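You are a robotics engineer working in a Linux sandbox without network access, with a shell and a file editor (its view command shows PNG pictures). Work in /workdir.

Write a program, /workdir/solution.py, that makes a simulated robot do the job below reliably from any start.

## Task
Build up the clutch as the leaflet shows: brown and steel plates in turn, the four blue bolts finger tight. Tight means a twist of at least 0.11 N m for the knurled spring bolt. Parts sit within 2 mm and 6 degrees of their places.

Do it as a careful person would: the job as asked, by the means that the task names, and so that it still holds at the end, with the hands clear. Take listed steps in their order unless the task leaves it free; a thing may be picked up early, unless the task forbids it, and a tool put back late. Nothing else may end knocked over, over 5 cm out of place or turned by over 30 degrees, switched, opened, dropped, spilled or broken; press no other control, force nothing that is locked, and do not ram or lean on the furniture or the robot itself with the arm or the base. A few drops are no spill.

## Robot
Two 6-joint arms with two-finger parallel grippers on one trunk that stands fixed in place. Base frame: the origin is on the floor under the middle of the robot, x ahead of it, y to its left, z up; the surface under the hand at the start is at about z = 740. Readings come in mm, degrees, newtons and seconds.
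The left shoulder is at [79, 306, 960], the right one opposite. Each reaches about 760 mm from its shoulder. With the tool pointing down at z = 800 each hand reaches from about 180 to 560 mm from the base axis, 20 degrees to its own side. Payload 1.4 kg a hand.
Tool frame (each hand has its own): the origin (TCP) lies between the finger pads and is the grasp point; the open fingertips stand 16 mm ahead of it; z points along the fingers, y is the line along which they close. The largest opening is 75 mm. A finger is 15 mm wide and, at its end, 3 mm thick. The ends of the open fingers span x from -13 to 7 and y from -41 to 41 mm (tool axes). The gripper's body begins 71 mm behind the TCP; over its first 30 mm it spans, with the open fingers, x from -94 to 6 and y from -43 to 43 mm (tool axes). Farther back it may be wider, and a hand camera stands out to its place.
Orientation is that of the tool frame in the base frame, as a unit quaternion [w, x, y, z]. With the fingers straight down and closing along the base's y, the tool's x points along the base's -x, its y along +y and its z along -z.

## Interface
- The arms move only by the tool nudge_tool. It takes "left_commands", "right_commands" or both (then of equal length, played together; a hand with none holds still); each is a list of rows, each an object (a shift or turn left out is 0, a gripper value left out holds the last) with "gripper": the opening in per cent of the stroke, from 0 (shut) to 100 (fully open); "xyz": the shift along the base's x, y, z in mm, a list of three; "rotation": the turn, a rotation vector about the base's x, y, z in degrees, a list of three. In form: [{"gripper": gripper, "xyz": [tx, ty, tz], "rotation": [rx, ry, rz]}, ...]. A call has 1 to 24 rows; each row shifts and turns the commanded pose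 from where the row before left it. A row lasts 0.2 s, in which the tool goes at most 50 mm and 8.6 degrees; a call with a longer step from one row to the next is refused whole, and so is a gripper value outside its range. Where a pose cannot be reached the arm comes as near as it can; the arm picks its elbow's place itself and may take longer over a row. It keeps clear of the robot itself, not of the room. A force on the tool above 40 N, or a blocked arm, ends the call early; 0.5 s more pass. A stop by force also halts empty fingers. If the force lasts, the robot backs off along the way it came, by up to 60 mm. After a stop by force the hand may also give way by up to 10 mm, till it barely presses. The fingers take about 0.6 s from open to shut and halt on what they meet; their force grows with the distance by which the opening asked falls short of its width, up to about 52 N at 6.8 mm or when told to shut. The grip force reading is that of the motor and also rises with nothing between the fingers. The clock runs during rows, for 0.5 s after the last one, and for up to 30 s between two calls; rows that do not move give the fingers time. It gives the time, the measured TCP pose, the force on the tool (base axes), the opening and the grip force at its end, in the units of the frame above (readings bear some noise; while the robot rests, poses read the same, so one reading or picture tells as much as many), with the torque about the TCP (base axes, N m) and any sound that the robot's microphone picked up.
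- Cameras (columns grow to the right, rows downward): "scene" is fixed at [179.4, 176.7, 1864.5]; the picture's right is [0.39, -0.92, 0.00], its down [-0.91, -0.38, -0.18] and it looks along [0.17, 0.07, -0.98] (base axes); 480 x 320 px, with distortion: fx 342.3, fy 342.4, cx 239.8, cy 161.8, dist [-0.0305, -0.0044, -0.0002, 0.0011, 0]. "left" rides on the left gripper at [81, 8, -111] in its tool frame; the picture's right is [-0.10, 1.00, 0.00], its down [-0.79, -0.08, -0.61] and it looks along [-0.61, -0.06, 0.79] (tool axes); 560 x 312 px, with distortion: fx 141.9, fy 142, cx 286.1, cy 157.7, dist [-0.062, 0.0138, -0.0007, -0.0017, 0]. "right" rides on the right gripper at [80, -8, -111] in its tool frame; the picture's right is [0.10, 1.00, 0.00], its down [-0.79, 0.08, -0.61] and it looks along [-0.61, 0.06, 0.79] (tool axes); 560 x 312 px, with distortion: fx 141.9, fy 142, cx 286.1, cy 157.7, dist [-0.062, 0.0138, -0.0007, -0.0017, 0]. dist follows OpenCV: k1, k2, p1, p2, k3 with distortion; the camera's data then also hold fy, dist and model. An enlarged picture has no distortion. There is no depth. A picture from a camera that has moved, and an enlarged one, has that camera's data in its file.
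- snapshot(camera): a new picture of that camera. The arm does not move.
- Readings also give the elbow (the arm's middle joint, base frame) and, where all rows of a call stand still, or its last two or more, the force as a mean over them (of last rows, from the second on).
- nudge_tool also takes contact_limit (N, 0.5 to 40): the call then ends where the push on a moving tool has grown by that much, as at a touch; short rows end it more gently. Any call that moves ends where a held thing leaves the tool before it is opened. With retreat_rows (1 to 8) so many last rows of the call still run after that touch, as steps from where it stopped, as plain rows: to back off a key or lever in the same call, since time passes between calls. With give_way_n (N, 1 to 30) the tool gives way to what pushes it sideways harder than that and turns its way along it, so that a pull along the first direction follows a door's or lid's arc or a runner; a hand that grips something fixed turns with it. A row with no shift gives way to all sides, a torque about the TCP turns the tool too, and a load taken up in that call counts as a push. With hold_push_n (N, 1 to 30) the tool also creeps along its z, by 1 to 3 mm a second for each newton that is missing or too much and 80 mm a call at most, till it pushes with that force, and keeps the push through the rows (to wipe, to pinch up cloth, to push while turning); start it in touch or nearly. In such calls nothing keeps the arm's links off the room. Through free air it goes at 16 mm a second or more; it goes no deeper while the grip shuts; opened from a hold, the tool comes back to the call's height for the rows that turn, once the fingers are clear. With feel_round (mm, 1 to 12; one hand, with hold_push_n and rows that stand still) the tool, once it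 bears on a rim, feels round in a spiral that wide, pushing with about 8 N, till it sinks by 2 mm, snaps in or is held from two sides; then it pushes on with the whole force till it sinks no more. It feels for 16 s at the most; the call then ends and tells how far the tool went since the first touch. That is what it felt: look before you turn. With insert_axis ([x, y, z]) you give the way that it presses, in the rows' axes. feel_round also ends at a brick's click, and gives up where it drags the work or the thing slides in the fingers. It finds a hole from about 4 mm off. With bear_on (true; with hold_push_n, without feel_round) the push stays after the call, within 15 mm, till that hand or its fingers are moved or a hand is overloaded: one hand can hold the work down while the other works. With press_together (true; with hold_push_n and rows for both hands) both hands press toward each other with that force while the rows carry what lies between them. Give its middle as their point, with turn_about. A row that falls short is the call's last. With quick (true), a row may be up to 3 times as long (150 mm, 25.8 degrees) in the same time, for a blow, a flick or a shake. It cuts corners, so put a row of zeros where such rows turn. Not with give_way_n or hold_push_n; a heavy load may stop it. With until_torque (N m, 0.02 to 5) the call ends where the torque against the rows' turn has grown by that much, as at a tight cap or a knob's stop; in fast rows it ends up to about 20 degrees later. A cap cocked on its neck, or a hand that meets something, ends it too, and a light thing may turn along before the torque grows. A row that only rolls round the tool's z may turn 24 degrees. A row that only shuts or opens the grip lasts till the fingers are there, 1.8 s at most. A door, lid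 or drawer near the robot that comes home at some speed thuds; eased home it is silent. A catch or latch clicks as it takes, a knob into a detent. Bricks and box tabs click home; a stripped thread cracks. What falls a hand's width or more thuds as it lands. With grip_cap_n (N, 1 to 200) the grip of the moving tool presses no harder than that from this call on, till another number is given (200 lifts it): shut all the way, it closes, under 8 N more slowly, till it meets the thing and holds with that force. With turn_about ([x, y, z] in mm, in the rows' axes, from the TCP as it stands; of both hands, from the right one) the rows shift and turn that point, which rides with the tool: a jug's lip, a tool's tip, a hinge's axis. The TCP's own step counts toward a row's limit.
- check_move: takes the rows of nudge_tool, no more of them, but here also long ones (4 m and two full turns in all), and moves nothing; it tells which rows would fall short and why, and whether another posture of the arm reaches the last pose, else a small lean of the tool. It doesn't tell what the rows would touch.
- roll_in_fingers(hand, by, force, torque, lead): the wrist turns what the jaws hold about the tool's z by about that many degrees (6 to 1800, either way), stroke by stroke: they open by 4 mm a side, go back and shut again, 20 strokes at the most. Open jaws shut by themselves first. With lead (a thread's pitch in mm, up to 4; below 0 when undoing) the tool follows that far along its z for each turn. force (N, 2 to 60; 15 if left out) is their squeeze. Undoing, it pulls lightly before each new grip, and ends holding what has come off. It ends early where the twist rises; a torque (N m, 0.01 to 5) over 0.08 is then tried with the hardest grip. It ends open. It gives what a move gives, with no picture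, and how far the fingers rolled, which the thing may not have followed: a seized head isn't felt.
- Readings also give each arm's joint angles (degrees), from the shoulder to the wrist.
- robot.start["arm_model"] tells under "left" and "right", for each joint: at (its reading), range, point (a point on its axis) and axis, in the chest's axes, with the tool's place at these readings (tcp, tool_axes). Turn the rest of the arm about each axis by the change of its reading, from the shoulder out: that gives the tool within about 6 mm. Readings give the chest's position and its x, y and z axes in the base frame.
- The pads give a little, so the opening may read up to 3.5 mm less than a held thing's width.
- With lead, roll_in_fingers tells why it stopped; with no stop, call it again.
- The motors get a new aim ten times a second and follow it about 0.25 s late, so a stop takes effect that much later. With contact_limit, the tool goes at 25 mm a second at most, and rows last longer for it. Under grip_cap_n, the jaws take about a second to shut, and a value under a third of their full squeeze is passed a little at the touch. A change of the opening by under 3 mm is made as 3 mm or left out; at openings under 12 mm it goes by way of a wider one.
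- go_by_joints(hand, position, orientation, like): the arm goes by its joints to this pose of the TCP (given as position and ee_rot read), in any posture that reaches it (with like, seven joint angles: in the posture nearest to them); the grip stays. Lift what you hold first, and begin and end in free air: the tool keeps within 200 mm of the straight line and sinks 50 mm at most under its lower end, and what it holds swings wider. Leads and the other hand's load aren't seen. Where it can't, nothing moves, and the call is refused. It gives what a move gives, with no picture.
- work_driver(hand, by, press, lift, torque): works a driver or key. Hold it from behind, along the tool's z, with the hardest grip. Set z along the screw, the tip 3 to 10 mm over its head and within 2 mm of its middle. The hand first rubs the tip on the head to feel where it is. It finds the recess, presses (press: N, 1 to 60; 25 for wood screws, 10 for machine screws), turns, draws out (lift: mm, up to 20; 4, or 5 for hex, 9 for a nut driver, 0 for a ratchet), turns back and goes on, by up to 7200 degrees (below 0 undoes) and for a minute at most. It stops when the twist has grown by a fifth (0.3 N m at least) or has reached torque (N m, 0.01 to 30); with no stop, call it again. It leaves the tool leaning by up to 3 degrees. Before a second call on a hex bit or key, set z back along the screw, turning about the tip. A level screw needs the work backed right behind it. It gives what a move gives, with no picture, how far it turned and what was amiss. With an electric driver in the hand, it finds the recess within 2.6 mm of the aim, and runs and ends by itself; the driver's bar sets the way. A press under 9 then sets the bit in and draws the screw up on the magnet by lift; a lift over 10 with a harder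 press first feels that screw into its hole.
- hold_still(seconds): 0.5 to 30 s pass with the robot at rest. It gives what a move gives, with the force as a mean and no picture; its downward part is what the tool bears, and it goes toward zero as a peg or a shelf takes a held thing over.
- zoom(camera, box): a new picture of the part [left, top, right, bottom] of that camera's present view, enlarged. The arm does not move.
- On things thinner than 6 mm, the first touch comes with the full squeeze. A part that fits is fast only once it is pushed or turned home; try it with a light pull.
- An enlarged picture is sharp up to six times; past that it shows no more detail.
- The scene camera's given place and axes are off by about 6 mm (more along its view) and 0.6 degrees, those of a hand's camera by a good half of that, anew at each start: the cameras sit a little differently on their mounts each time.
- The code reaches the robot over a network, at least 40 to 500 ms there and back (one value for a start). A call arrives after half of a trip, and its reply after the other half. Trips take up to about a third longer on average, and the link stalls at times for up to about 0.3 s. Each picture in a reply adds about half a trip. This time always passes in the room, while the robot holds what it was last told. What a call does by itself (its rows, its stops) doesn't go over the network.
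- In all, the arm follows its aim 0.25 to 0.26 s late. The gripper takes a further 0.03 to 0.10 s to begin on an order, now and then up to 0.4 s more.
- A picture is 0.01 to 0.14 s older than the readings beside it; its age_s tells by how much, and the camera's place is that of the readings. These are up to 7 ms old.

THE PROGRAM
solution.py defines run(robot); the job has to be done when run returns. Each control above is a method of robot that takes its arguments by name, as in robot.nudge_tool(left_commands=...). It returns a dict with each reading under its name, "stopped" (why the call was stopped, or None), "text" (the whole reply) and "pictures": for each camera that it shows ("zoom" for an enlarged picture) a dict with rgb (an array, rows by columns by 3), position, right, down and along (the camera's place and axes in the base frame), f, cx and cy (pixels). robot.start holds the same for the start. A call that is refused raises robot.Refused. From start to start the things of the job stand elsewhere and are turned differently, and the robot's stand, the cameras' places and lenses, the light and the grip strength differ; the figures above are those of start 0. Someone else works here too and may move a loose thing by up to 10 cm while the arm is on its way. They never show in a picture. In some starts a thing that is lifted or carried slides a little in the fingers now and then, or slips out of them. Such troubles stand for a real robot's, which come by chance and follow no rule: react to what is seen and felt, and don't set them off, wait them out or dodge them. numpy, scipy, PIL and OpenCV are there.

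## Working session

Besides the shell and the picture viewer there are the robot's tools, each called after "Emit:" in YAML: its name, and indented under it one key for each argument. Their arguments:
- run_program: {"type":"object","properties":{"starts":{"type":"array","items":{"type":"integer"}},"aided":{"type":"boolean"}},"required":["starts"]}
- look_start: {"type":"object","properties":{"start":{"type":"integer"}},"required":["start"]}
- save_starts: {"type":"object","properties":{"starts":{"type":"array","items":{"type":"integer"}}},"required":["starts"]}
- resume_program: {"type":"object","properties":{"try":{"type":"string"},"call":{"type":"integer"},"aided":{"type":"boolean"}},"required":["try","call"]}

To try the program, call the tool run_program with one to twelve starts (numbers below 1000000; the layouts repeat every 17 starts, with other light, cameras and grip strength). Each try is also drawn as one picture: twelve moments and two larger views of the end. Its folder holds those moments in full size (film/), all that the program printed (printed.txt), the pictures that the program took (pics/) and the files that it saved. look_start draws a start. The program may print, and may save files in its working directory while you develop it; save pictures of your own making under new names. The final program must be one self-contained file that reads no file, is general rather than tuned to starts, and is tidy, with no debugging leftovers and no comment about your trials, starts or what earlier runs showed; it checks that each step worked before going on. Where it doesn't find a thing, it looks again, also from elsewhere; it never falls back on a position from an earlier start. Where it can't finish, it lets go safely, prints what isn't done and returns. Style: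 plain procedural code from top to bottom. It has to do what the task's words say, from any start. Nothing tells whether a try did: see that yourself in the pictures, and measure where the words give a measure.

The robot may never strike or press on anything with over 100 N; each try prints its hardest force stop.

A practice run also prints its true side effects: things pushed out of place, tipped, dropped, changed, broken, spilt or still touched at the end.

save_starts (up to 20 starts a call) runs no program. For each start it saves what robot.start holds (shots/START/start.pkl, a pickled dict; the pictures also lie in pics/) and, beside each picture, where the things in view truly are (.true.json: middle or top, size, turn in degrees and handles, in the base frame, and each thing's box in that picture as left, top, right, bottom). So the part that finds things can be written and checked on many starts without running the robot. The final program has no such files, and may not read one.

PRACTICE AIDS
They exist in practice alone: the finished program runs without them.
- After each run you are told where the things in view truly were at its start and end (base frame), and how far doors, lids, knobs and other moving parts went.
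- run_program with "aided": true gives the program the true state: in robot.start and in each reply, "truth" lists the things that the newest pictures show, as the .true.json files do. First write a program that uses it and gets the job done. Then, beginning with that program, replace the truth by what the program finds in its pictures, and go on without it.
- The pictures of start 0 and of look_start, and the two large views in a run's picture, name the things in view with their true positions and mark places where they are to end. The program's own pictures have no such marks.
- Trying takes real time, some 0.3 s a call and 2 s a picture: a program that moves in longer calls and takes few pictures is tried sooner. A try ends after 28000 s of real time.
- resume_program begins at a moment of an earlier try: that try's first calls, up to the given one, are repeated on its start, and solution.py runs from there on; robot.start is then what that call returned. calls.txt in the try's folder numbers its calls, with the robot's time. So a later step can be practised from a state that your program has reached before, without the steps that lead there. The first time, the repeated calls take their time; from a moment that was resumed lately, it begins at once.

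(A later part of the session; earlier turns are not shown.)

```bash
cd /workdir; cat src/a_geom.py src/b_edges.py src/c_arm.py
```

```text
import numpy as np
import cv2
from scipy.spatial.transform import Rotation


# ---------------------------------------------------------------- geometry

def rot(axis, degrees):
    """Rotation matrix about the x, y or z axis (0, 1, 2)."""
    c, s = np.cos(np.radians(degrees)), np.sin(np.radians(degrees))
    i, j = (axis + 1) % 3, (axis + 2) % 3
    R = np.eye(3)
    R[i, i], R[i, j], R[j, i], R[j, j] = c, -s, s, c
    return R


def frame(position=(0, 0, 0), R=None):
    T = np.eye(4)
    T[:3, 3] = position
    if R is not None:
        T[:3, :3] = R
    return T


def inv(T):
    return frame(-T[:3, :3].T @ T[:3, 3], T[:3, :3].T)


def apply(T, points):
    return np.asarray(points, float) @ T[:3, :3].T + T[:3, 3]


def exp6(v):
    """Frame of a shift (mm) and a rotation vector (degrees)."""
    return frame(v[:3], cv2.Rodrigues(np.radians(np.asarray(v[3:], float)))[0])


def log6(T):
    return np.r_[T[:3, 3], Rotation.from_matrix(T[:3, :3]).as_rotvec(degrees=True)]


def flat(x, y, z, yaw=0.0):
    return frame((x, y, z), rot(2, yaw))


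def yaw_of(T):
    return np.degrees(np.arctan2(T[1, 0] - T[0, 1], T[0, 0] + T[1, 1]))


def tilt_of(T):
    return np.degrees(np.arccos(np.clip(T[2, 2], -1, 1)))


def wrap(angle, period=360.0):
    return (angle + period / 2) % period - period / 2


def polar(radius, degrees, z=0.0):
    return np.array([radius * np.cos(np.radians(degrees)), radius * np.sin(np.radians(degrees)), z])


# ---------------------------------------------------------------- fitting shapes to pictures
# An edge sample is a row: point (3), tangent (3), colour weights (3).  The weighted colour is
# higher on the tangent's left as seen from outside; weights of zero accept any contrast.

LIGHT = np.array([1.0, 1.0, 1.0]) / 3
RED = np.array([1.0, -0.6, -0.4])
BLUE = np.array([-0.7, -0.3, 1.0])
NOT_GREEN = np.array([0.6, -1.0, 0.4])
BROWN = np.array([1.0, -1.4, 0.3])
GREEN = -NOT_GREEN
WARM = np.array([1.0, -0.2, -0.1])
PALE = np.array([0.0, 0.0, 1.0])
ANY = np.zeros(3)


def arc(radius, z, colour, centre=(0, 0), start=0.0, end=360.0, step=1.5):
    """Samples of a level arc; the colour is higher inside it."""
    count = max(2, int(np.radians(end - start) * radius / step))
    a = np.radians(start + (np.arange(count) + 0.5) / count * (end - start))
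    c, s, zero = np.cos(a), np.sin(a), np.zeros(count)
    return np.c_[centre[0] + radius * c, centre[1] + radius * s, zero + z, -s, c, zero, np.tile(colour, (count, 1))]


def line(a, b, colour, step=1.5):
    a, b = np.asarray(a, float), np.asarray(b, float)
    length = np.linalg.norm(b - a)
    count = max(1, int(round(length / step)))
    along = (np.arange(count)[:, None] + 0.5) / count
    return np.c_[a + along * (b - a), np.tile((b - a) / length, (count, 1)), np.tile(colour, (count, 1))]


def repeated(edges, count, first=0.0):
    """The samples, repeated evenly round the z axis."""
    turns = [rot(2, first + 360.0 * i / count).T for i in range(count)]
    return np.vstack([np.c_[edges[:, :3] @ R, edges[:, 3:6] @ R, edges[:, 6:]] for R in turns])


def bearing_of(eye, centre=(0, 0)):
    return np.degrees(np.arctan2(eye[1] - centre[1], eye[0] - centre[0]))


def flanks(radius, low, high, colour, eye, centre=(0, 0), step=1.0):
    """The two outline edges of an upright cylinder seen from the eye; the colour is higher inside."""
    middle = np.array([centre[0], centre[1], 0.0])
    half = np.degrees(np.arccos(min(1.0, radius / max(1e-6, np.hypot(*(eye[:2] - middle[:2]))))))
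    a = bearing_of(eye, centre)
    return np.vstack([line(middle + polar(radius, a + half, low), middle + polar(radius, a + half, high), colour, step),
                      line(middle + polar(radius, a - half, high), middle + polar(radius, a - half, low), colour, step)])


def near_arc(radius, z, colour, eye, centre=(0, 0), half=70.0, step=1.0):
    a = bearing_of(eye, centre)
    return arc(radius, z, colour, centre, a - half, a + half, step)


def far_arc(radius, z, colour, eye, centre=(0, 0), half=90.0, step=1.0):
    a = bearing_of(eye, centre) + 180
    return arc(radius, z, colour, centre, a - half, a + half, step)


def behind_tube(points, eye, outer, low, high, inner=0.0, centre=(0, 0)):
    """Which points are hidden from the eye by an upright tube or cylinder."""
    ray = eye - points
    start = points[:, :2] - centre
    rise = np.where(np.abs(ray[:, 2]) < 1e-6, 1e-6, ray[:, 2])
    t0, t1 = (low - points[:, 2]) / rise, (high - points[:, 2]) / rise
    first = np.maximum(np.minimum(t0, t1), 1.2 / np.linalg.norm(ray, axis=1))
    last = np.minimum(np.maximum(t0, t1), 1.0)
    nearest = np.clip(-(start * ray[:, :2]).sum(1) / np.maximum((ray[:, :2] ** 2).sum(1), 1e-9), first, last)
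    least, at_first, at_last = [np.linalg.norm(start + t[:, None] * ray[:, :2], axis=1) for t in (nearest, first, last)]
    return (first < last) & (least < outer) & (np.maximum(at_first, at_last) > inner)


def make_view(picture):
    image = cv2.GaussianBlur(np.asarray(picture["rgb"], np.float32), (0, 0), 0.7)
    return {"image": image, "f": float(picture["f"]), "centre": np.array([picture["cx"], picture["cy"]], float)}


def project(view, points):
    return points[..., :2] / np.maximum(points[..., 2:], 1.0) * view["f"] + view["centre"]


def sample(image, pixels):
    shape = pixels.shape[:-1]
    grid = pixels.reshape(shape[0], -1, 2).astype(np.float32)
    return cv2.remap(image, grid, None, cv2.INTER_LINEAR, borderMode=cv2.BORDER_REPLICATE).reshape(*shape, -1)


def in_picture(view, pixels, margin=3):
    height, width = view["image"].shape[:2]
    return (pixels > margin).all(-1) & (pixels[..., 0] < width - 1 - margin) & (pixels[..., 1] < height - 1 - margin)


def edges_in_view(view, T, edges):
    """Pixels and normals of the samples that fall into the picture, with their indices."""
    points = apply(T, edges[:, :3])
    pixels = project(view, points)
    tangent = project(view, points + 0.1 * edges[:, 3:6] @ T[:3, :3].T) - pixels
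    length = np.linalg.norm(tangent, axis=1)
    keep = np.flatnonzero(in_picture(view, pixels) & (points[:, 2] > 20) & (length * points[:, 2] > 0.02 * view["f"]))
    tangent = tangent[keep] / length[keep, None]
    return keep, pixels[keep], np.c_[tangent[:, 1], -tangent[:, 0]]


def match_edges(view, pixels, normals, colours, reach):
    """For each sample, the offset along its normal to the best edge within reach, and that edge's strength."""
    steps = np.arange(-np.ceil(reach) - 2, np.ceil(reach) + 3)
    along = np.c_[-normals[:, 1], normals[:, 0]]
    where = pixels[:, None] + steps[None, :, None] * normals[:, None]
    profile = sum(sample(view["image"], where + k * along[:, None]) for k in (-1.2, 0.0, 1.2)) / 3
    slope = (profile[:, 2:] - profile[:, :-2]) / 2
    signed = np.abs(colours).sum(1) > 0
    response = np.where(signed[:, None], (slope * colours[:, None]).sum(2), np.linalg.norm(slope, axis=2) / 1.7)
    before, at, after = response[:, :-2], response[:, 1:-1], response[:, 2:]
    strength = at / (profile[:, 2:-2].mean(2) + 25)
    peak = (at >= before) & (at > after) & (strength > 0.008)
    rating = np.where(peak, np.sqrt(np.maximum(strength, 0)) * np.exp(-0.5 * (steps[2:-2] / (0.75 * reach)) ** 2), 0)
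    rows, best = np.arange(len(pixels)), rating.argmax(1)
    b, m, a = before[rows, best], at[rows, best], after[rows, best]
    offset = steps[2:-2][best] + np.clip(0.5 * (b - a) / np.minimum(b - 2 * m + a, -1e-6), -0.5, 0.5)
    return offset, np.where(rating[rows, best] > 0, strength[rows, best], 0.0)


def edge_equations(views, T, edges, reach):
    """Rows of pixel offsets against a small move of the shape in its own frame, for all pictures."""
    rows, offsets, strengths = [np.zeros((0, 6))], [np.zeros(0)], [np.zeros(0)]
    for view in views:
        keep, pixels, normals = edges_in_view(view, T, edges)
        if len(keep) == 0:
            continue
        offset, strength = match_edges(view, pixels, normals, edges[keep, 6:], reach)
        points = apply(T, edges[keep, :3])
        pull = np.c_[normals, -(normals * points[:, :2]).sum(1) / points[:, 2]] * view["f"] / points[:, 2:]
        pull = pull @ T[:3, :3]
        rows.append(np.c_[pull, np.radians(np.cross(edges[keep, :3], pull))])
        offsets.append(offset)
        strengths.append(strength)
    return np.vstack(rows), np.concatenate(offsets), np.concatenate(strengths)


def fit_shape(views, shape, T, spread, reaches=(6, 4, 3, 2, 2), expected=None, hidden=None):
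    """Refines the pose T (shape in camera) on the pictures' edges.

    shape(eye) gives the edge samples; hidden(points in camera) tells which are covered by something else.
    The pose is drawn toward `expected`, with `spread` as its standard deviations (or its information matrix).
    Returns the pose, the share of samples that met an edge, their number, and the information matrix."""
    expected = T if expected is None else expected
    prior = np.diag(1.0 / np.asarray(spread, float) ** 2) if np.ndim(spread) == 1 else spread
    share, count, information = 0.0, 0, np.zeros((6, 6))
    for reach in reaches:
        edges = shape(inv(T)[:3, 3])
        if hidden is not None:
            edges = edges[~hidden(apply(T, edges[:, :3]))]
        rows, offset, strength = edge_equations(views, T, edges, reach)
        if len(rows) < 12:
            return T, 0.0, 0, np.zeros((6, 6))
        trust = np.minimum(strength / 0.03, 1.0)
        drift = log6(inv(expected) @ T)
        move = np.zeros(6)
        for width in (1.2 * reach, 0.8 * reach, max(1.2, 0.5 * reach)):
            weight = trust * np.maximum(0, 1 - ((offset - rows @ move) / width) ** 2) ** 2
            weight /= max(1.0, 0.5 * reach) ** 2
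            information = rows.T @ (rows * weight[:, None])
            move = np.linalg.solve(information + prior, rows.T @ (weight * offset) - prior @ drift)
        T = T @ exp6(move)
        met = (strength > 0) & (np.abs(offset - rows @ move) < 1.0)
        share, count = float(met.mean()), int(met.sum())
    return T, share, count, information


def edge_maps(view, colour, blur):
    """Softened and evened gradients of one colour weighting, kept with the view."""
    key = (tuple(colour), blur)
    if key not in view:
        weights = colour if colour.any() else LIGHT
        plain = cv2.GaussianBlur(view["image"] @ weights.astype(np.float32), (0, 0), blur)
        level = cv2.GaussianBlur(view["image"].mean(2), (0, 0), 2 * blur) + 25
        gx, gy = [cv2.Sobel(plain, cv2.CV_32F, *d, scale=blur / 8) / level for d in ((1, 0), (0, 1))]
        size = np.hypot(gx, gy) + 0.03
        view[key] = (gx / size, gy / size)
    return view[key]


def shifted_poses(view, shape, T, radius, count=3, blur=1.5, hidden=None):
    """Slides the shape's outline over the picture by up to `radius` pixels; gives the best (rating, pose) pairs."""
    edges = shape(inv(T)[:3, 3])
    if hidden is not None:
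        edges = edges[~hidden(apply(T, edges[:, :3]))]
    keep, pixels, normals = edges_in_view(view, T, edges)
    if len(keep) < 12:
        return []
    pick = np.linspace(0, len(keep) - 1, min(len(keep), 220)).astype(int)
    step = max(1, int(round(blur)))
    radius = int(radius) // step * step
    rating = np.zeros((2 * radius // step + 1,) * 2, np.float32)
    padded = {}
    for (u, v), (nx, ny), colour in zip(np.round(pixels[pick]).astype(int), normals[pick], edges[keep[pick], 6:]):
        if tuple(colour) not in padded:
            padded[tuple(colour)] = [np.pad(g, radius) for g in edge_maps(view, colour, blur)]
        gx, gy = [g[v:v + 2 * radius + 1:step, u:u + 2 * radius + 1:step] for g in padded[tuple(colour)]]
        response = gx * nx + gy * ny
        rating += response * np.abs(response) if colour.any() else 0.6 * response ** 2
    peaks = np.argwhere(rating >= cv2.dilate(rating, np.ones((5, 5), np.uint8)))
    peaks = peaks[np.argsort(-rating[tuple(peaks.T)])[:count]]
    middle = apply(T, edges[keep, :3].mean(0))
    poses = []
    for row, column in peaks:
        pixel = project(view, middle) + np.array([column, row]) * step - radius
        ray = np.r_[(pixel - view["centre"]) / view["f"], 1.0]
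        poses.append((float(rating[row, column]) / len(pick),
                      frame(ray / np.linalg.norm(ray) * np.linalg.norm(middle) - middle) @ T))
    return poses


# ---------------------------------------------------------------- the arm's kinematics

SIDE = {"left": 1.0, "right": -1.0}
BUILDER, HELPER = "left", "right"
TCP = np.array([44.1, 0.0, 166.5])
FOREARM = np.hypot(245.0, 60.0)


def shoulder(hand):
    return np.array([60.0, 300.0 * SIDE[hand], 960.4])


def forward(hand, q):
    s = SIDE[hand]
    R = rot(2, -s * q[0])
    p = shoulder(hand) + R @ [20.0, 0, 0]
    for angle, link in zip(q[1:4], ([0, 0, 264.0], [-60.0, 0, 245.0], [0, 0, 74.2])):
        R = R @ rot(1, angle)
        p = p + R @ link
    R = R @ rot(0, -s * (q[4] - 90)) @ rot(2, -s * q[5])
    return frame(p + R @ TCP, R)


def inverse(hand, T):
    """Joint angles for a tool pose, or None beyond the arm's length."""
    s = SIDE[hand]
    wrist = T[:3, 3] - T[:3, :3] @ TCP - shoulder(hand)
    heading = np.degrees(np.arctan2(wrist[1], wrist[0]))
    R = rot(2, -heading) @ T[:3, :3]
    pitch = np.degrees(np.arctan2(R[0, 2], R[2, 2])) % 360
    swing = np.degrees(np.arcsin(np.clip(-R[1, 2], -1, 1)))
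    roll = np.degrees(np.arctan2(R[1, 0], R[1, 1]))
    x, _, z = rot(2, -heading) @ wrist - rot(1, pitch) @ [0, 0, 74.2] - [20.0, 0, 0]
    cosine = (x * x + z * z - 264.0 ** 2 - FOREARM ** 2) / (2 * 264.0 * FOREARM)
    if abs(cosine) > 1:
        return None
    bend = np.arccos(cosine)
    upper = np.degrees(np.arctan2(x, z) - np.arctan2(FOREARM * np.sin(bend), 264.0 + FOREARM * np.cos(bend)))
    elbow = np.degrees(bend + np.arctan2(60.0, 245.0))
    return np.array([-s * heading, upper, elbow, pitch - upper - elbow, 90 - s * swing, -s * roll])
```

```bash
cd /workdir; cat src/d_shapes.py src/e_motion.py src/f_look.py
```

```text
# ---------------------------------------------------------------- the parts' shapes (mm)
# A part's frame has z along its axis and its origin at its lowest point; a bolt's is under its head.

TABLE = 740.0
POSTS = [polar(27.0, a)[:2] for a in (45, 135, 225, 315)]
POST_TOP, HUB_TOP, RIM_TOP, NUT_TOP = 66.0, 50.1, 54.0, 36.0

RIM_HALF = np.vstack([line([65.6, 1, RIM_TOP], [64.11, 14.1, RIM_TOP], LIGHT), line([63.85, 15.09, RIM_TOP], [61.9, 14.65, RIM_TOP], LIGHT, 0.65),
                      line([61.87, 13.6, RIM_TOP], [63.24, 1, RIM_TOP], LIGHT)])
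BASKET_RIM = repeated(np.vstack([RIM_HALF, RIM_HALF * [1, -1, 1, -1, 1, -1, 1, 1, 1]]), 8, 22.5)
BASKET_HUB = np.vstack([arc(40.0, HUB_TOP, -LIGHT), repeated(arc(43.65, HUB_TOP, LIGHT, start=11, end=19), 12)])
BASKET_SOLIDS = [((0, 0), 63, 65.5, 10, RIM_TOP), ((0, 0), 40, 43.5, 20, HUB_TOP), ((0, 0), 0, 11.5, 20, NUT_TOP)]
BASKET_SOLIDS += [(centre, 0, 5, 20, POST_TOP - 0.6) for centre in POSTS]
BROWN_PLATE = np.vstack([
    repeated(np.vstack([arc(59.3, 3, BROWN, start=2, end=13, step=4), arc(47.56, 3, -BROWN, start=2, end=13, step=4),
                        line([48, 0.86, 3], [57, 0.86, 3], BROWN, 4.5), line([57, -0.86, 3], [48, -0.86, 3], BROWN, 4.5)]), 24),
    repeated(np.vstack([line([65, -5, 3], [65, 5, 3], PALE), line([60, -6, 3], [64.3, -6, 3], PALE, 0.8),
                        line([64.3, 6, 3], [60, 6, 3], PALE, 0.8)]), 8)])
STEEL_PLATE = np.vstack([
    arc(59, 2, LIGHT, step=2),
    repeated(np.vstack([arc(45.87, 2, -LIGHT, start=6, end=24), line([43.27, 2.4, 2], [43.27, -2.4, 2], LIGHT),
                        line([43.4, -3.13, 2], [45.2, -3.13, 2], LIGHT, 0.6), line([45.2, 3.13, 2], [43.4, 3.13, 2], LIGHT, 0.6)]), 12)])


def moved(edges, T):
    return np.c_[apply(T, edges[:, :3]), edges[:, 3:6] @ T[:3, :3].T, edges[:, 6:]]


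def placed(shape, T, eye):
    """Edge samples of a shape that stands at T."""
    return moved(shape(apply(inv(T), eye)), T)


def post_top(eye, centre):
    return np.vstack([far_arc(3.02, 65.52, -LIGHT, eye, centre, step=0.8), near_arc(3.17, POST_TOP, -LIGHT, eye, centre, 40, 0.8),
                      far_arc(4.8, POST_TOP, LIGHT, eye, centre, 40, 0.8), near_arc(5.03, 65.6, LIGHT, eye, centre, 90)])


def basket_shape(eye, solids=BASKET_SOLIDS):
    """What shows of the basket with these solids in it."""
    edges = np.vstack([BASKET_RIM, BASKET_HUB] + [post_top(eye, centre) for centre in POSTS])
    return edges[~behind_solids(edges[:, :3], eye, solids)]


def brown_shape(eye):
    return BROWN_PLATE


def steel_shape(eye):
    return STEEL_PLATE


def red_shape(eye):
    edges = np.vstack([far_arc(58, 20, RED, eye, half=95, step=2), near_arc(58, 20, LIGHT, eye, half=70, step=2),
                       repeated(arc(9.38, 20, -LIGHT, (27, 0)), 4, 45)])
    edges = edges[~behind_tube(edges[:, :3], eye, 13, 20, 35)]
    return np.vstack([edges, arc(6.66, 33.8, -LIGHT, step=1), near_arc(11.9, 33.8, LIGHT, eye),
                      far_arc(11.9, 33.8, ANY, eye), flanks(11.9, 21, 33, ANY, eye)])


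def rod_shape(eye):
    return np.vstack([arc(3.12, 36, LIGHT, step=0.5), flanks(4.0, 1.5, 34, ANY, eye, step=0.7), near_arc(4.0, 0.9, ANY, eye, step=0.4)])


def standing_rod_shape(eye):
    return np.vstack([arc(3.12, 36, LIGHT, step=0.5), flanks(4.0, 16, 34, NOT_GREEN, eye, step=0.7), near_arc(7.71, 13.6, LIGHT, eye),
                      flanks(7.84, 1, 11, -LIGHT, eye), near_arc(7.84, 0.25, -LIGHT, eye, half=80)])


def pusher_shape(eye, against=ANY):
    flange = np.vstack([far_arc(12.77, 8.91, against, eye), near_arc(12.77, 6.34, against, eye, half=85), near_arc(12.57, 8.91, LIGHT, eye, half=60)])
    foot = np.vstack([near_arc(8.39, 0.17, against, eye, half=85, step=0.7), flanks(8.39, 0.8, 5, against, eye, step=0.7)])
    return np.vstack([flange[~behind_tube(flange[:, :3], eye, 6.8, 9, 21.5)], foot[~behind_tube(foot[:, :3], eye, 13.6, 6.4, 9.2)],
                      near_arc(4.31, 20.97, LIGHT, eye, half=110, step=0.7), near_arc(5.72, 19.4, LIGHT, eye, step=0.7),
                      flanks(5.72, 10, 18.5, -LIGHT, eye, step=0.7), near_arc(5.72, 8.94, -LIGHT, eye, half=80, step=0.7)])


def standing_pusher_shape(eye):
    return pusher_shape(eye, NOT_GREEN)


def bearing_shape(eye):
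    return np.vstack([far_arc(12.75, 2.26, WARM, eye), near_arc(12.75, 1.77, WARM, eye, half=80), near_arc(6.46, 2.05, -WARM, eye, half=85)])


def washer_shape(eye):
    return np.vstack([far_arc(12.77, 1.56, WARM, eye), near_arc(12.77, 1.35, WARM, eye, half=85), near_arc(6.44, 1.47, -WARM, eye, half=85)])


def spring_shape(eye):
    """Both edges of the lit side of the wire, where no nearer coil covers them."""
    turns = np.arange(0.5, 252) / 36
    angle = 2 * np.pi * turns
    wire = np.c_[7.21 * np.cos(angle), 7.21 * np.sin(angle), np.interp(turns, [0, 1, 6, 7], [1.73, 4.27, 27.32, 29.6])]
    tangent = np.c_[-np.sin(angle), np.cos(angle), np.full(len(angle), 0.09)]
    distance = np.linalg.norm(wire - eye, axis=1)
    sight = (wire - eye) / distance[:, None]
    across = np.cross(sight, tangent)
    size = np.linalg.norm(across, axis=1)
    nearer_coil = (np.abs(angle[:, None] - angle) > 1.2) & (distance < distance[:, None])
    edges = []
    for side in (1, -1):
        outward = side * across / size[:, None]
        beside = wire + outward - eye
        beside /= np.linalg.norm(beside, axis=1)[:, None]
        gap = np.sqrt(np.maximum(0, 1 - (beside @ sight.T) ** 2)) * distance
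        clear = ~((gap < 1.4) & nearer_coil).any(1) & (size > 0.5)
        edge = wire + (0.63 + 0.46 * outward[:, 2:] - 0.25 * outward[:, 2:] ** 2) * outward
        edges.append(np.c_[edge, side * tangent, np.tile(LIGHT, (len(wire), 1))][clear])
    return np.vstack(edges)


def bolt_shape(eye):
    return np.vstack([near_arc(8.89, 10.8, LIGHT, eye, half=80), far_arc(9.19, 10.8, BLUE, eye, half=60),
                      near_arc(9.83, -0.1, BLUE, eye, half=80), flanks(9.83, 1.5, 9.5, BLUE, eye, step=0.7)])


def tray_outline(half_length, half_width, low, high, colour, eye):
    """A tray with rounded corners: its foot on the sides that face the eye, its rim on the others."""
    sides = []
    for k, (a, b) in enumerate([(half_length, half_width), (half_width, half_length)] * 2):
        side = np.vstack([line([a, 12.8 - b, 0], [a, b - 12.8, 0], colour, 2.0), arc(12.8, 0, colour, (a - 12.8, b - 12.8), 0, 90, 2.0)])
        sides.append(moved(side, flat(0, 0, 0, 90 * k)))
    edges = np.vstack(sides)
    edges[:, 2] = np.where(((eye - edges[:, :3])[:, :2] * np.c_[edges[:, 4], -edges[:, 3]]).sum(1) > 0, low, high)
    return edges


def green_tray_shape(eye):
    return tray_outline(69.8, 109.6, 2.07, 11.13, GREEN, eye)


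FINGER_END = 16.0
FINGER_DEPTHS = [-71.0, -28.0, -12.0, 0.0, 16.0]
FINGER_THICKNESS = [26.0, 13.8, 7.3, 5.4, 2.4]
FINGER_BACK = [-70.0, -38.0, -26.0, -16.0, -5.5]
FINGER_FRONT = 6.5


def finger_shape(opening):
    """Outline of the open fingers as their own camera sees it, in the tool frame."""
    y = opening / 2
    one = np.vstack([line((6.3, y + 0.8, 16), (6.3, y + 1.6, 16), LIGHT, 0.12), line((6.92, y + 2.56, 14.5), (6.46, y + 5.4, 0), LIGHT, 0.9),
                     line((6.85, y + 7.34, -12), (7.06, y + 13.84, -28), LIGHT, 1.0), line((-27.3, y, -14), (-18.5, y, 0), LIGHT, 1.4)])
    return np.vstack([one, one * [1, -1, 1, -1, 1, -1, 1, 1, 1]])


def in_fingers(points, opening, margin=0.0):
    """Which points of the tool frame lie inside a finger."""
    x, beyond, z = points[..., 0], np.abs(points[..., 1]) - opening / 2, points[..., 2]
    return ((z < FINGER_END + margin) & (beyond > -margin) & (beyond < np.interp(z, FINGER_DEPTHS, FINGER_THICKNESS) + margin)
            & (x < FINGER_FRONT + margin) & (x > np.interp(z, FINGER_DEPTHS, FINGER_BACK) - margin))


# ---------------------------------------------------------------- moving the arms
# Poses are in the frame of the readings.  That frame is off by millimetres and degrees, so each goal
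# comes from a fresh picture and each move is made relative to where the hand reads now.

SIDE_STEP = np.array([0.9, 0.0, -0.8, 0.8, 1.5, 2.0])
REVERSAL = np.array([0.0, -0.8, 0.0, 1.0, 0.0, 0.0])
JOINT_LOW = np.array([-140.0, -80.0, 36.0, -82.0, 10.0, -110.0])
JOINT_HIGH = np.array([165.0, 110.0, 168.0, 82.0, 170.0, 110.0])
STROKE = 75.0


def camera_pose(picture):
    axes = np.array([picture["right"], picture["down"], picture["along"]], float).T
    return frame(picture["position"], Rotation.from_matrix(axes).as_matrix())


def take_reading(bot, reply):
    bot["reply"] = reply
    for hand in SIDE:
        w, x, y, z = reply[hand + "_ee_rot"]
        bot["pose"][hand] = frame(reply[hand + "_position"], Rotation.from_quat([x, y, z, w]).as_matrix())
        bot["opening"][hand] = reply[hand + "_opening"]


def connect(robot):
    bot = {"robot": robot, "pose": {}, "opening": {}, "held": dict.fromkeys(SIDE)}
    take_reading(bot, robot.start)
    bot["given mount"] = {hand: inv(bot["pose"][hand]) @ camera_pose(robot.start["pictures"][hand]) for hand in SIDE}
    bot["mount"] = dict(bot["given mount"])
    bot["lens"] = robot.start["pictures"]
    bot["basket"], bot["solids"] = None, list(BASKET_SOLIDS)
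    return bot


def tool_rotation(yaw, lean):
    """Fingers down and leaning toward `yaw`, closing level across it."""
    return rot(2, yaw) @ rot(1, -lean) @ np.diag([-1.0, 1.0, -1.0])


def heading_of(T):
    return np.degrees(np.arctan2(-T[0, 1], T[1, 1]))


def raised(T, height, up=(0, 0, 1)):
    return frame(height * np.asarray(up, float)) @ T


def joint_margin(hand, T):
    q = inverse(hand, T)
    return -90.0 if q is None else float(np.minimum(q - JOINT_LOW, JOINT_HIGH - q).min())


def difference(start, end):
    """Shift and rotation vector, in base axes, from one pose to another."""
    return end[:3, 3] - start[:3, 3], Rotation.from_matrix(end[:3, :3] @ start[:3, :3].T).as_rotvec(degrees=True)


def between(start, end, step=36.0):
    """Evenly spaced poses after the start, up to the end."""
    shift, turn = difference(start, end)
    count = int(max(1, np.ceil(np.linalg.norm(shift) / step), np.ceil(np.linalg.norm(turn) / 6.0)))
    return [frame(start[:3, 3] + shift * k / count, exp6(np.r_[0, 0, 0, turn * k / count])[:3, :3] @ start[:3, :3])
            for k in range(1, count + 1)]


def row_from(start, end):
    shift, turn = difference(start, end)
    return {"xyz": [round(float(v), 3) for v in shift], "rotation": [round(float(v), 4) for v in turn]}


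def send(bot, hand, rows, **options):
    """Plays rows; tells whether they all ran."""
    for first in range(0, len(rows), 24):
        take_reading(bot, bot["robot"].nudge_tool(**{hand + "_commands": rows[first:first + 24]}, **options))
        if bot["reply"]["stopped"]:
            return False
    return True


def grip_row(opening):
    return {"gripper": float(np.clip(100 * opening / STROKE, 0, 100))}


def move(bot, hand, legs, opening=None, rest=1, origin=None, **options):
    """Goes through legs of (pose, mm per row); tells whether it got there.  A hand that presses on something is
    short of its aim: `origin` then tells where it was last sent."""
    poses = [bot["pose"][hand] if origin is None else origin]
    for pose, step in legs:
        poses += between(poses[-1], pose, step)
    rows = [row_from(*pair) for pair in zip(poses, poses[1:])] + [{"xyz": [0, 0, 0]}] * rest
    if opening is not None:
        rows[0] = {**rows[0], **grip_row(opening)}
    return send(bot, hand, rows, **options) and np.linalg.norm((bot["pose"][hand] - poses[-1])[:3, 3]) < 25


def set_grip(bot, hand, opening, **options):
    return send(bot, hand, [grip_row(opening)], **options)


def joints_turned(hand, T, turns):
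    q = inverse(hand, T)
    return T if q is None else forward(hand, q + turns)


def way_down(hand, goal, height, up=(0, 0, 1)):
    """Legs that always bring each joint to the goal from the same side, so that its friction and play repeat."""
    top = raised(goal, height, up)
    return [(joints_turned(hand, top, SIDE_STEP), 36), (top, 5), (raised(goal, 4, up), 6), (goal, 2)]


def lift(bot, hand, height, up=(0, 0, 1), origin=None):
    """Straight up, with a lead for the joints that have to reverse against their friction."""
    here = bot["pose"][hand]
    lead = joints_turned(hand, here, REVERSAL)
    return move(bot, hand, [(lead, 36), (raised(lead, 16, up), 4), (raised(here, height, up), 12)], origin=origin, rest=2)


# ---------------------------------------------------------------- looking with the hand cameras

def look(bot, hand, points, margin=4.0):
    """An enlarged picture of the hand's camera that takes in these points."""
    lens = bot["lens"][hand]
    seen = apply(inv(bot["pose"][hand] @ bot["mount"][hand]), points)
    seen = np.c_[np.clip(seen[:, :2] / np.maximum(seen[:, 2:], 20), -2, 2), np.ones(len(seen))]
    matrix = np.array([[lens["f"], 0, lens["cx"]], [0, lens["fy"], lens["cy"]], [0, 0, 1]], float)
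    pixels = cv2.projectPoints(seen, np.zeros(3), np.zeros(3), matrix, np.array(lens["dist"], float))[0].reshape(-1, 2)
    size = np.array(lens["rgb"].shape[1::-1], float)
    low, high = pixels.min(0) - margin, pixels.max(0) + margin
    half = size / 2 * np.clip(((high - low) / size).max(), 1 / 6, 0.8)
    middle = np.clip((low + high) / 2, half, size - half)
    box = [int(round(v)) for v in np.r_[middle - half, middle + half]]
    picture = bot["robot"].zoom(camera=hand, box=box)["pictures"]["zoom"]
    bot["pose"][hand] = camera_pose(picture) @ inv(bot["given mount"][hand])
    return {**make_view(picture), "hand": hand, "camera": bot["pose"][hand] @ bot["mount"][hand]}


def outline(T, radius, low, high):
    """Points round an upright cylinder at T."""
    return apply(T, [polar(radius, a, z) for a in range(0, 360, 30) for z in (low, high)])


def behind_solids(points, eye, solids):
    """Which points are hidden from the eye by upright tubes, each (centre, inner, outer, low, high)."""
    covered = np.zeros(len(points), bool)
    for centre, inner, outer, low, high in solids:
        covered |= behind_tube(points, eye, outer + 0.5, low, high, inner - 0.5, centre)
    return covered


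def covering(bot, hand, with_held=True, with_basket=True):
    """A test that tells which points of the camera's frame are behind the fingers, what they hold, or the basket."""
    mount, opening, held = bot["mount"][hand], bot["opening"][hand], bot["held"][hand]
    things = []
    if held:
        opening = max(opening, held["part"]["width"])
    if held and with_held:
        things.append((inv(mount) @ held["pose"], held["part"]["solids"]))
    if with_basket and hand == BUILDER and bot["basket"] is not None:
        things.append((inv(bot["pose"][hand] @ mount) @ bot["basket"], bot["solids"]))

    def hidden(points):
        in_tool = apply(mount, points)
        toward = mount[:3, 3] - in_tool
        length = np.linalg.norm(toward, axis=1)[:, None, None]
        reach = np.linspace(0, 1, 30)[None, :, None] * np.minimum(length - 2, 110) + np.maximum(2, length - 175)
        covered = in_fingers(in_tool[:, None] + reach * toward[:, None] / length, opening, 0.7 if with_held else 0.0).any(1)
        for T, solids in things:
            covered |= behind_solids(apply(inv(T), points), inv(T)[:3, 3], solids)
        return covered
    return hidden


def calibrate_mount(bot, hand):
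    """Finds where the camera truly sits on the hand, from the open fingers in its picture."""
    given = bot["given mount"][hand]
    edges = finger_shape(bot["opening"][hand])
    view = look(bot, hand, apply(bot["pose"][hand], edges[:, :3]), 5)
    fits = []
    for depth in (0.97, 1.0, 1.03):
        start = inv(frame(given[:3, 3] * depth, given[:3, :3]))
        for _, T in shifted_poses(view, lambda eye: edges, start, 50, 1, 2.0):
            fits.append(fit_shape([view], lambda eye: edges, T, (5, 5, 5, 0.15, 0.15, 0.15), (10, 8, 6, 4, 3, 2, 2), inv(given)))
    T, share = max(fits, key=lambda fit: fit[1])[:2] if fits else (inv(given), 0.0)
    return inv(T), share


def seen_edges(view, shape, T, hidden):
    """The shape as a fixed set of the samples that show when it is at T in the camera."""
    edges = shape(inv(T)[:3, 3])
    edges = edges[~hidden(apply(T, edges[:, :3]))]
    return lambda eye: edges


def refit(view, shape, guess, spread, hidden, expected=None):
    """The shape's pose near the guess, and the share of its outline that was seen there."""
    T = inv(view["camera"]) @ guess
    expected = T if expected is None else inv(view["camera"]) @ expected
    for reaches in ((12, 9, 6, 5), (4, 3, 2, 2)):
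        T, share, count, _ = fit_shape([view], seen_edges(view, shape, T, hidden), T, spread, reaches, expected)
    return view["camera"] @ T, share if count >= 25 else 0.0


def search(view, shape, guess, spread, hidden, radius, yaws=(0,), enough=1.0):
    """Like refit, for a shape that may be up to `radius` mm off the guess and turned by any of the yaws."""
    best = refit(view, shape, guess, spread, hidden)
    if best[1] >= enough:
        return best
    start = inv(view["camera"]) @ guess
    pixels = min(150, radius * view["f"] / max(start[2, 3], 50))
    found = []
    for yaw in yaws:
        for depth in (0.95, 1.0, 1.05):
            T = start @ flat(0, 0, 0, yaw)
            T[:3, 3] *= depth
            found += shifted_poses(view, shape, T, pixels, 2, 2.0, hidden)
    for _, T in sorted(found, key=lambda pair: -pair[0])[:4]:
        if best[1] < enough:
            best = max(best, refit(view, shape, view["camera"] @ T, spread, hidden), key=lambda fit: fit[1])
    return best
```

```bash
cd /workdir; cat src/g_handle.py src/z_dev.py
```

```text
# ---------------------------------------------------------------- the parts and how they are held
# width: between the fingers; gap: more opening on the way in; offset: of the grip from the axis; tip and touch: heights
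# of the fingertips and of the pads' contact; headings: (first, period) of the hand against the part; period: of its
# turn in the basket; loose: how far it may shift as it is gripped; mouth: its height in the basket where it first meets
# its guide; need: how far below that it is surely guided; seat: its height in place.

def part_of(shape, solids, width, tip, touch, mouth, need, seat, **more):
    solids = [((0, 0), *solid) for solid in solids]
    return {"shape": shape, "bare shape": shape, "solids": solids, "width": width, "tip": tip, "touch": touch, "mouth": mouth, "need": need,
            "seat": seat, "radius": max(solid[2] for solid in solids), "low": min(solid[3] for solid in solids),
            "top": max(solid[4] for solid in solids), "gap": 14.0, "offset": 0.0, "headings": (0, 5), "period": 0, "loose": 1.0,
            "pitch": 3.0, "extra": 0.0, "tolerance": 0.9, "yaws": (0,), **more}


PARTS = {
    "brown plate": part_of(brown_shape, [(47.5, 60, 0, 3)], 17.5, -1.5, 1.5, 54.0, 2.0, 29.5, radius=65, offset=56.25,
                           headings=(0, 45), period=45, yaws=range(0, 45, 5), tolerance=1.3),
    "steel plate": part_of(steel_shape, [(45, 59, 0, 2)], 13.1, -1.8, 1.0, 52.0, -1.2, 32.5, offset=52.4,
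                           headings=(15, 30), period=30, yaws=range(0, 30, 5), tolerance=1.3),
    "push rod": part_of(standing_rod_shape, [(0, 4, 0, 36)], 8.0, 20.0, 28.0, NUT_TOP, 4.0, 6.0, loose=0.3, extra=3.0,
                        **{"bare shape": rod_shape}),
    "pusher": part_of(standing_pusher_shape, [(0, 8.4, 0, 6.3), (0, 12.8, 6.3, 8.9), (0, 5.7, 8.9, 21)], 11.5, 11.5, 16.0, 42.0, 2.5, 36.5,
                      gap=24.0, loose=0.6, extra=2.0, **{"bare shape": pusher_shape}),
    "needle bearing": part_of(bearing_shape, [(6.4, 12.8, 0, 2.2)], 25.6, -2.8, 1.0, 57.5, 3.0, 45.5, extra=3.0),
    "washer": part_of(washer_shape, [(6.4, 12.8, 0, 1.5)], 25.6, -2.8, 0.7, 57.5, 3.0, 47.8, extra=2.0),
    "pressure plate": part_of(red_shape, [(0, 58, 12, 20), (0, 38, 0, 12), (0, 12, 20, 33.8)], 23.8, 23.0, 28.5, POST_TOP, 25.0, 35.0,
                              gap=16.0, period=90, yaws=range(0, 90, 10), extra=3.0),
    "spring": part_of(spring_shape, [(0, 8.3, 0, 30.5)], 16.5, 18.0, 25.0, POST_TOP, 13.0, 37.0, yaws=range(0, 360, 60), loose=0.6),
    "bolt": part_of(bolt_shape, [(0, 3, -13, 0), (0, 9.9, 0, 10.8)], 19.7, 1.5, 6.0, 79.0, 0.6, 66.0, loose=0.5, pitch=1.0),
}
CARRY_HEIGHT = TABLE + 100.0
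CAMERA_PLACE = np.array([81.0, 0.0, -111.0])
TRUNK_FRONT = 205.0


def grasp_pose(part, heading, lean, side=1):
    """The tool's pose in the part's frame, with the middle of the pads' level chord on the part."""
    R = tool_rotation(heading, lean)
    outward, up = R.T @ polar(1, heading), R[2]
    corner = np.array([FINGER_FRONT, 0, FINGER_END])
    back = np.c_[[FINGER_FRONT] + FINGER_BACK[::-1], np.zeros(6), [FINGER_END] + FINGER_DEPTHS[::-1]] - corner
    rise = part["touch"] - part["tip"]
    middle = (np.interp(rise, back @ up, back @ outward) - rise * np.tan(np.radians(lean))) / 2
    return frame(polar(side * part["offset"], heading + 90, part["tip"]) - R @ (corner + middle * outward), R)


def reach_cost(hand, T):
    """How awkward a tool pose is, counting the lift from it; infinite if out of reach."""
    lifted = raised(T, max(30.0, CARRY_HEIGHT + 25 - T[2, 3]))
    if min(joint_margin(hand, T), joint_margin(hand, lifted)) < 4:
        return np.inf
    crowding = max(0.0, TRUNK_FRONT - apply(T, CAMERA_PLACE)[0])
    q = inverse(hand, T)
    return 0.5 * abs(q[5]) + abs(q[4] - 90) + 10 * crowding + 4 * max(0.0, 70 - q[2])


def crowding_cost(T, opening, obstacles):
    """How near the fingers come to the obstacles' points."""
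    points = apply(inv(T), obstacles)
    return sum(cost for margin, cost in ((0.5, 150), (2, 40), (3.5, 20), (5, 10)) if in_fingers(points, opening, margin).any())


def solid_points(T, solids):
    """Points on the upper parts of a thing's tubes."""
    points = [polar(outer, a, z) + [*centre, 0] for centre, _, outer, low, high in solids
              for a in np.arange(0, 360, max(4, 150 / outer)) for z in np.arange(high, max(low, high - 16), -5)]
    return apply(T, np.reshape(points, (-1, 3)))


def easiest_heading(hand, part, place, lean, side):
    """The best (cost, heading) of the hand for the part at a place: its pose, allowed headings, obstacles and opening."""
    pose, (first, period) = place["pose"], place["headings"]
    toward = bearing_of(pose[:3, 3], shoulder(hand)) - yaw_of(pose)
    options = []
    for heading in np.arange(first + np.ceil((toward - 90 - first) / period) * period, toward + 90, period):
        T = pose @ grasp_pose(part, heading, lean, side)
        cost = reach_cost(hand, T)
        if cost < 500:
            cost += crowding_cost(T, place["opening"], place["obstacles"])
            cost += 8 * max(0.0, abs(wrap(heading + yaw_of(pose) - place["rails"], 180)) - 25) if "rails" in place else 0
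        options.append((cost, heading))
    return min(options)


def plan_grasp(hand, part, source, target, leans=range(8, 45, 4)):
    """The easiest way for the hand to take the part at the source and set it at the target, or None."""
    plans = []
    for lean in leans:
        for side in (1, -1) if part["offset"] else (1,):
            taking, setting = [easiest_heading(hand, part, place, lean, side) for place in (source, target)]
            plans.append((taking[0] + setting[0] + lean, lean, side, taking[1], setting[1]))
    cost, lean, side, taking, setting = min(plans)
    if cost > 500:
        return None
    return {"lean": lean, "grasp": grasp_pose(part, taking, lean, side), "turn": setting - taking, "cost": cost,
            "pivot": polar(side * part["offset"], taking + 90, part["touch"])}


def source_place(part, pose, obstacles=np.zeros((0, 3))):
    place = {"pose": pose, "headings": part["headings"], "obstacles": obstacles, "opening": part["width"] + part["gap"]}
    return {**place, "rails": 0.0} if part["offset"] else place


def basket_place(bot, part, spot):
    pose = bot["basket"] @ flat(*spot, part["mouth"] - part["need"] - part["extra"])
    obstacles = np.zeros((0, 3)) if part["offset"] else solid_points(bot["basket"], bot["solids"])
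    return {"pose": pose, "headings": part["headings"], "obstacles": obstacles, "opening": part["width"] + 3}


# ---------------------------------------------------------------- steering by pictures

def travel(bot, hand, goal, opening=None):
    """Up to carrying height, across, and down to the goal."""
    held = bot["held"][hand]
    height = CARRY_HEIGHT + 16 + (held["part"]["tip"] - held["part"]["low"] if held else 0)
    here = bot["pose"][hand]
    legs = [(raised(T, height - T[2, 3]), 36) for T in (here, goal) if T[2, 3] < height - 2]
    if np.linalg.norm((goal - here)[:2, 3]) < 25:
        legs = []
    return move(bot, hand, legs + way_down(hand, goal, 12), opening, rest=2)


def park(bot, hand):
    return travel(bot, hand, frame(shoulder(hand) + [230, 170 * SIDE[hand], -40], tool_rotation(30 * SIDE[hand], 0)))


def miss_of(bot, hand, seen):
    """How far the hand is from a sighted goal: sideways (a vector), above it, and turned."""
    here = bot["pose"][hand]
    miss = apply(here, seen["point"]) - apply(seen["goal"], seen["point"])
    above = float(miss @ seen["up"])
    return miss - above * seen["up"], above, float(np.linalg.norm(difference(here, seen["goal"])[1]))


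def way_again(bot, hand, seen, height, clear):
    """Legs that rise to `clear` over the goal and come down to `height` over it.  Small misses are partly chance,
    so they are only partly made up for."""
    here, up = bot["pose"][hand], seen["up"]
    aside, above, turn = miss_of(bot, hand, seen)
    R = seen["goal"][:3, :3] if turn > 1.2 else here[:3, :3]
    point = apply(here, seen["point"])
    for miss in (aside, (above - height) * up):
        point = point - miss * np.clip(0.4 + np.linalg.norm(miss) / 6, 0.55, 1.0)
    legs = [(raised(here, clear - above, up), 12)] if clear - above > 2 else []
    return legs + way_down(hand, frame(point - R @ seen["point"], R), max(clear - height, 13.0), up)


def steer(bot, hand, sight, height, clear, tolerance, heights, angle=2.0, tries=10):
    """Comes down again and again till a picture shows the hand at `height` over the goal.  Gives that sighting."""
    for attempt in range(tries):
        seen = sight()
        if seen is None:
            return None
        aside, above, turn = miss_of(bot, hand, seen)
        say('   steer', height, 'aside', rot(2, -heading_of(seen['goal'])) @ aside, 'above', above, 'turn', turn)
        slack = 1 + 0.15 * max(0, attempt - 3)
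        if np.linalg.norm(aside) < tolerance * slack and heights[0] * slack < above - height < heights[1] * slack and turn < angle * slack:
            return seen
        far = np.linalg.norm(aside) > 6 or turn > 5
        move(bot, hand, way_again(bot, hand, seen, max(height, clear) if far else height, clear))
    return None


# ---------------------------------------------------------------- picking

def part_outline(part, pose, extra=0.0):
    return outline(pose, part["radius"] + extra, part["low"] - extra / 2, part["top"] + extra / 2)


def play_in_fingers(part, pose, pivot):
    """Information matrix of a gripped part's pose: it mostly pivots between the pads or slides along its axis."""
    pads = inv(pose) @ frame(apply(pose, pivot))
    moves = np.array([log6(pads @ exp6(0.01 * unit) @ inv(pads)) / 0.01 for unit in np.eye(6)]).T
    loose = part["loose"]
    spread = moves @ np.diag(np.array([loose, 0.3, loose, 3 * loose, part["pitch"], 3 * loose]) ** 2) @ moves.T
    return np.linalg.inv(spread + np.diag([0, 0, 0.7 ** 2, 0, 0, 2.0 ** 2]))


def check_held(bot, hand, view=None):
    """Finds the held part in a picture; gives the share of its outline that was seen."""
    held = bot["held"][hand]
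    shape = held["part"]["bare shape"]
    view = view or look(bot, hand, part_outline(held["part"], bot["pose"][hand] @ held["pose"], 5))
    to_camera, hidden = inv(bot["mount"][hand]), covering(bot, hand, False)
    starts = [to_camera @ held["pose"]] + [T for _, T in shifted_poses(view, shape, to_camera @ held["pose"], 25, 2, 2.0, hidden)]
    fits = [fit_shape([view], shape, T, held["play"], (9, 6, 4, 3, 2, 2), to_camera @ held["taken"], hidden) for T in starts]
    T, share = max(fits, key=lambda fit: fit[1])[:2]
    draw(bot, view, shape, view["camera"] @ T, share, False)
    if share > 0.3:
        held["pose"] = bot["mount"][hand] @ T
    return share


def pick(bot, hand, name, guess, target):
    part = PARTS[name]
    plan = plan_grasp(hand, part, source_place(part, guess), target)
    clear = part["top"] - part["tip"] + 5
    travel(bot, hand, raised(guess @ plan["grasp"], clear + 25), part["width"] + part["gap"])
    view = look(bot, hand, part_outline(part, guess, 35))
    pose, share = search(bot, view, part["shape"], guess, (15, 15, 15, 3, 3, 6 if part["period"] else 30), 35, part["yaws"])
    say('found', name, share, log6(inv(guess) @ pose))
    plan = plan_grasp(hand, part, source_place(part, pose), target, [plan["lean"]])
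    say('plan', plan['lean'], heading_of(pose @ plan['grasp']), plan['turn'], plan['cost'], inverse(hand, target['pose'] @ flat(0, 0, 0, plan['turn']) @ plan['grasp']))
    move(bot, hand, way_down(hand, raised(pose @ plan["grasp"], clear + 3), 13))
    state = {"pose": pose}

    def sight():
        view = look(bot, hand, part_outline(part, state["pose"], 7))
        state["pose"], share = search(bot, view, part["shape"], state["pose"], (5, 5, 5, 1.0, 1.0, 3), 7)
        say('   part', share, tilt_of(state['pose']))
        if share > 0.4:
            return {"goal": state["pose"] @ plan["grasp"], "up": state["pose"][:3, 2], "point": [0, 0, FINGER_END]}

    seen = steer(bot, hand, sight, 0.0, clear, 1.8, (-1.5, 1.2))
    if seen is None:
        return None
    taken = inv(bot["pose"][hand]) @ state["pose"]
    say('at grasp', log6(plan['grasp'] @ taken))
    set_grip(bot, hand, 0)
    say('grip', bot['opening'][hand], bot['reply'][hand + '_finger_force'])
    taken = frame([0, -apply(taken, plan["pivot"])[1], 0]) @ taken
    bot["held"][hand] = {"part": part, "pose": taken, "taken": taken, "play": play_in_fingers(part, taken, plan["pivot"]), "turn": plan["turn"]}
    lift(bot, hand, 40, seen["up"])
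    share = check_held(bot, hand)
    say('in hand', share, log6(inv(taken) @ bot["held"][hand]["pose"]), bot['opening'][hand])
    return plan


# ---------------------------------------------------------------- setting parts into the basket

def see_basket(bot, radius=7):
    """Looks at the basket and notes where it stands; gives the picture, or None if the basket wasn't seen."""
    points, held = outline(bot["basket"], 62 + radius, 48, 72), bot["held"][BUILDER]
    if held:
        points = np.vstack([points, part_outline(held["part"], bot["pose"][BUILDER] @ held["pose"], 3)])
    view = look(bot, BUILDER, points)
    pose, share = search(bot, view, basket_shape, bot["basket"], (8, 8, 8, 3, 3, 3), radius)
    say('   basket', share)
    if share < 0.4:
        return None
    bot["basket"] = pose
    return view


def aim_at(bot, spot, offset=0.0):
    """The goal that has the held part at its mouth over a spot of the basket, `offset` farther from the hand."""
    held = bot["held"][BUILDER]
    part, basket = held["part"], bot["basket"]
    turn = round(held["turn"] / part["period"]) * part["period"] if part["period"] else held["turn"]
    goal = basket @ flat(*spot, part["mouth"], turn) @ inv(held["pose"])
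    return {"goal": frame(polar(offset, heading_of(goal))) @ goal, "up": basket[:3, 2], "point": apply(held["pose"], [0, 0, part["low"]])}


def lower_in(bot, spot, need):
    """Lowers the held part step by step from where it hovers.  Tells whether it went in, and where the hand was last sent."""
    seen = aim_at(bot, spot)
    sent, aimed = bot["pose"][BUILDER], miss_of(bot, BUILDER, seen)[1]
    while True:
        step = aimed + 2.5 if aimed > 0 else np.clip(need + aimed + 1, 3, 3 - aimed)
        lower = raised(sent, -step, seen["up"])
        move(bot, BUILDER, [(lower, 2.5)], origin=sent)
        sent, aimed = lower, aimed - step
        if see_basket(bot) is None:
            return False, sent
        aside, above, turn = miss_of(bot, BUILDER, aim_at(bot, spot))
        say('   lower', aimed, 'aside', rot(2, -heading_of(seen['goal'])) @ aside, 'above', above, 'turn', turn, bot['reply'][BUILDER + '_wrist_force'])
        if above < -need or above - aimed > 3.5:
            return above < -need, sent


def insert(bot, spot):
    """Brings the held part into its guide.  A picture tells distance worst, so new tries go a little nearer or farther."""
    part = bot["held"][BUILDER]["part"]
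    travel(bot, BUILDER, raised(aim_at(bot, spot)["goal"], max(0, POST_TOP - part["mouth"] - part["low"]) + 25))
    if see_basket(bot, 30) is None:
        return None
    move(bot, BUILDER, way_down(BUILDER, raised(aim_at(bot, spot)["goal"], 12), 13))
    for offset in (-0.2, -0.9, 0.7, 0.0, -1.7, 1.5, -0.5, 0.5, -2.5, 2.3):
        def sight():
            view = see_basket(bot)
            share = view and check_held(bot, BUILDER, view)
            say('   held', share, log6(inv(bot['held'][BUILDER]['taken']) @ bot['held'][BUILDER]['pose']))
            return view and aim_at(bot, spot, offset)

        seen = steer(bot, BUILDER, sight, 3.5, 12.0, part["tolerance"], (-2.5, 2.5), 1.5)
        if seen is None:
            return None
        again = way_again(bot, BUILDER, seen, 3.5, 12.0)
        entered, sent = lower_in(bot, spot, part["need"])
        if entered:
            return sent
        move(bot, BUILDER, again, origin=sent)
    return None


def let_go(bot, hand, sent, up):
    part = bot["held"][hand]["part"]
    if part["extra"]:
        lower = raised(sent, -part["extra"], up)
        move(bot, hand, [(lower, 2.5)], origin=sent)
        sent = lower
    send(bot, hand, [grip_row(part["width"] + 3), {"xyz": [0, 0, 0]}])
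    bot["held"][hand] = None
    lift(bot, hand, 45, up, sent)


# ---- development hooks (not part of the final program)
import time, pickle
DEV = {'n': 0, 't0': time.time(), 'calls': 0, 'views': [], 'keep': False}
_look, _refit, _search, _send = look, refit, search, send
def say(*a):
    print('[%4d c%d]' % (time.time() - DEV['t0'], DEV['calls']), *[np.round(x, 2).tolist() if isinstance(x, (np.ndarray, float)) else x for x in a], file=open('log.txt', 'a'))
def look(bot, hand, points, margin=4.0):
    v = _look(bot, hand, points, margin); DEV['n'] += 1; DEV['calls'] += 1; v['n'] = DEV['n']; v['marks'] = []
    return v
def draw(bot, view, shape, W, share, with_held):
    T = inv(view['camera']) @ W; E = shape(inv(T)[:3, 3]); E = E[~covering(bot, view['hand'], with_held)(apply(T, E[:, :3]))]
    keep, px, n = edges_in_view(view, T, E)
    if 'im' not in view: view['im'] = cv2.resize(np.clip(view['image'], 0, 255).astype(np.uint8)[:, :, ::-1], None, fx=1.5, fy=1.5, interpolation=cv2.INTER_CUBIC); view['k'] = 0
    if len(keep):
        off, st = match_edges(view, px, n, E[keep, 6:], 2)
        for u, o, s in zip(px, off, st):
            cv2.circle(view['im'], tuple(np.round(((u + .5) * 1.5 - .5) * 8).astype(int)), 6, (0, 255, 0) if s > 0 and abs(o) < 1 else (0, 0, 255), -1, cv2.LINE_AA, 3)
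    view['k'] += 1
    cv2.putText(view['im'], '%s %.2f' % (getattr(shape, '__name__', ''), share), (4, 18 + 18 * view['k']), 0, .5, (0, 255, 255), 1)
    cv2.imwrite('v%04d.jpg' % view['n'], view['im'], [1, 88])
def refit(bot, view, shape, guess, spread, reaches=(8, 5, 3, 2, 2), with_held=True):
    r = _refit(bot, view, shape, guess, spread, reaches, with_held)
    if not DEV.get('in'): draw(bot, view, shape, r[0], r[1], with_held)
    return r
def search(bot, view, shape, guess, spread, radius, yaws=(0,), with_held=True):
    DEV['in'] = True; r = _search(bot, view, shape, guess, spread, radius, yaws, with_held); DEV['in'] = False
    draw(bot, view, shape, r[0], r[1], with_held)
    return r
def send(bot, hand, rows, **o):
    ok = _send(bot, hand, rows, **o); DEV['calls'] += (len(rows) + 23) // 24
    if not ok: say('STOP', hand, bot['reply']['stopped'], bot['reply'][hand + '_wrist_force'])
    return ok
def snap(bot, hand, name, points):
    v = look(bot, hand, points); cv2.imwrite(name + '.jpg', np.clip(v['image'], 0, 255).astype(np.uint8)[:, :, ::-1], [1, 92]); return v
_move = move
def move(bot, hand, legs, *a, **k):
    ok = _move(bot, hand, legs, *a, **k); d = np.linalg.norm(legs[-1][0][:3, 3] - bot['pose'][hand][:3, 3])
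    if d > 18: say('SHORT by', d, [l[:200] for l in bot['reply']['text'].split('\n') if 'reach' in l or 'short' in l])
    return ok
_look2 = look
def look(bot, hand, points, margin=4.0):
    v = _look2(bot, hand, points, margin); h = bot['held'][hand]
    pickle.dump(dict(n=v['n'], call=DEV['calls'], hand=hand, camera=v['camera'], pose=bot['pose'][hand], mount=bot['mount'][hand], opening=bot['opening'][hand], basket=bot['basket'], solids=bot['solids'],
                     held=h and {k: h[k] for k in h if k != 'part'}, name=h and [k for k in PARTS if PARTS[k] is h['part']][0]), open('views.pkl', 'ab'))
    return v

class Spy:
    def __init__(self, robot): self.r = robot; self.start = robot.start; self.Refused = robot.Refused
    def __getattr__(self, k):
        f = getattr(self.r, k)
        def g(**a):
            r = f(**a)
            if k == 'zoom' and 'truth' in r: t = r['truth']; DEV['truth'] = t['things'] if isinstance(t, dict) else t
            return r
        return g
```

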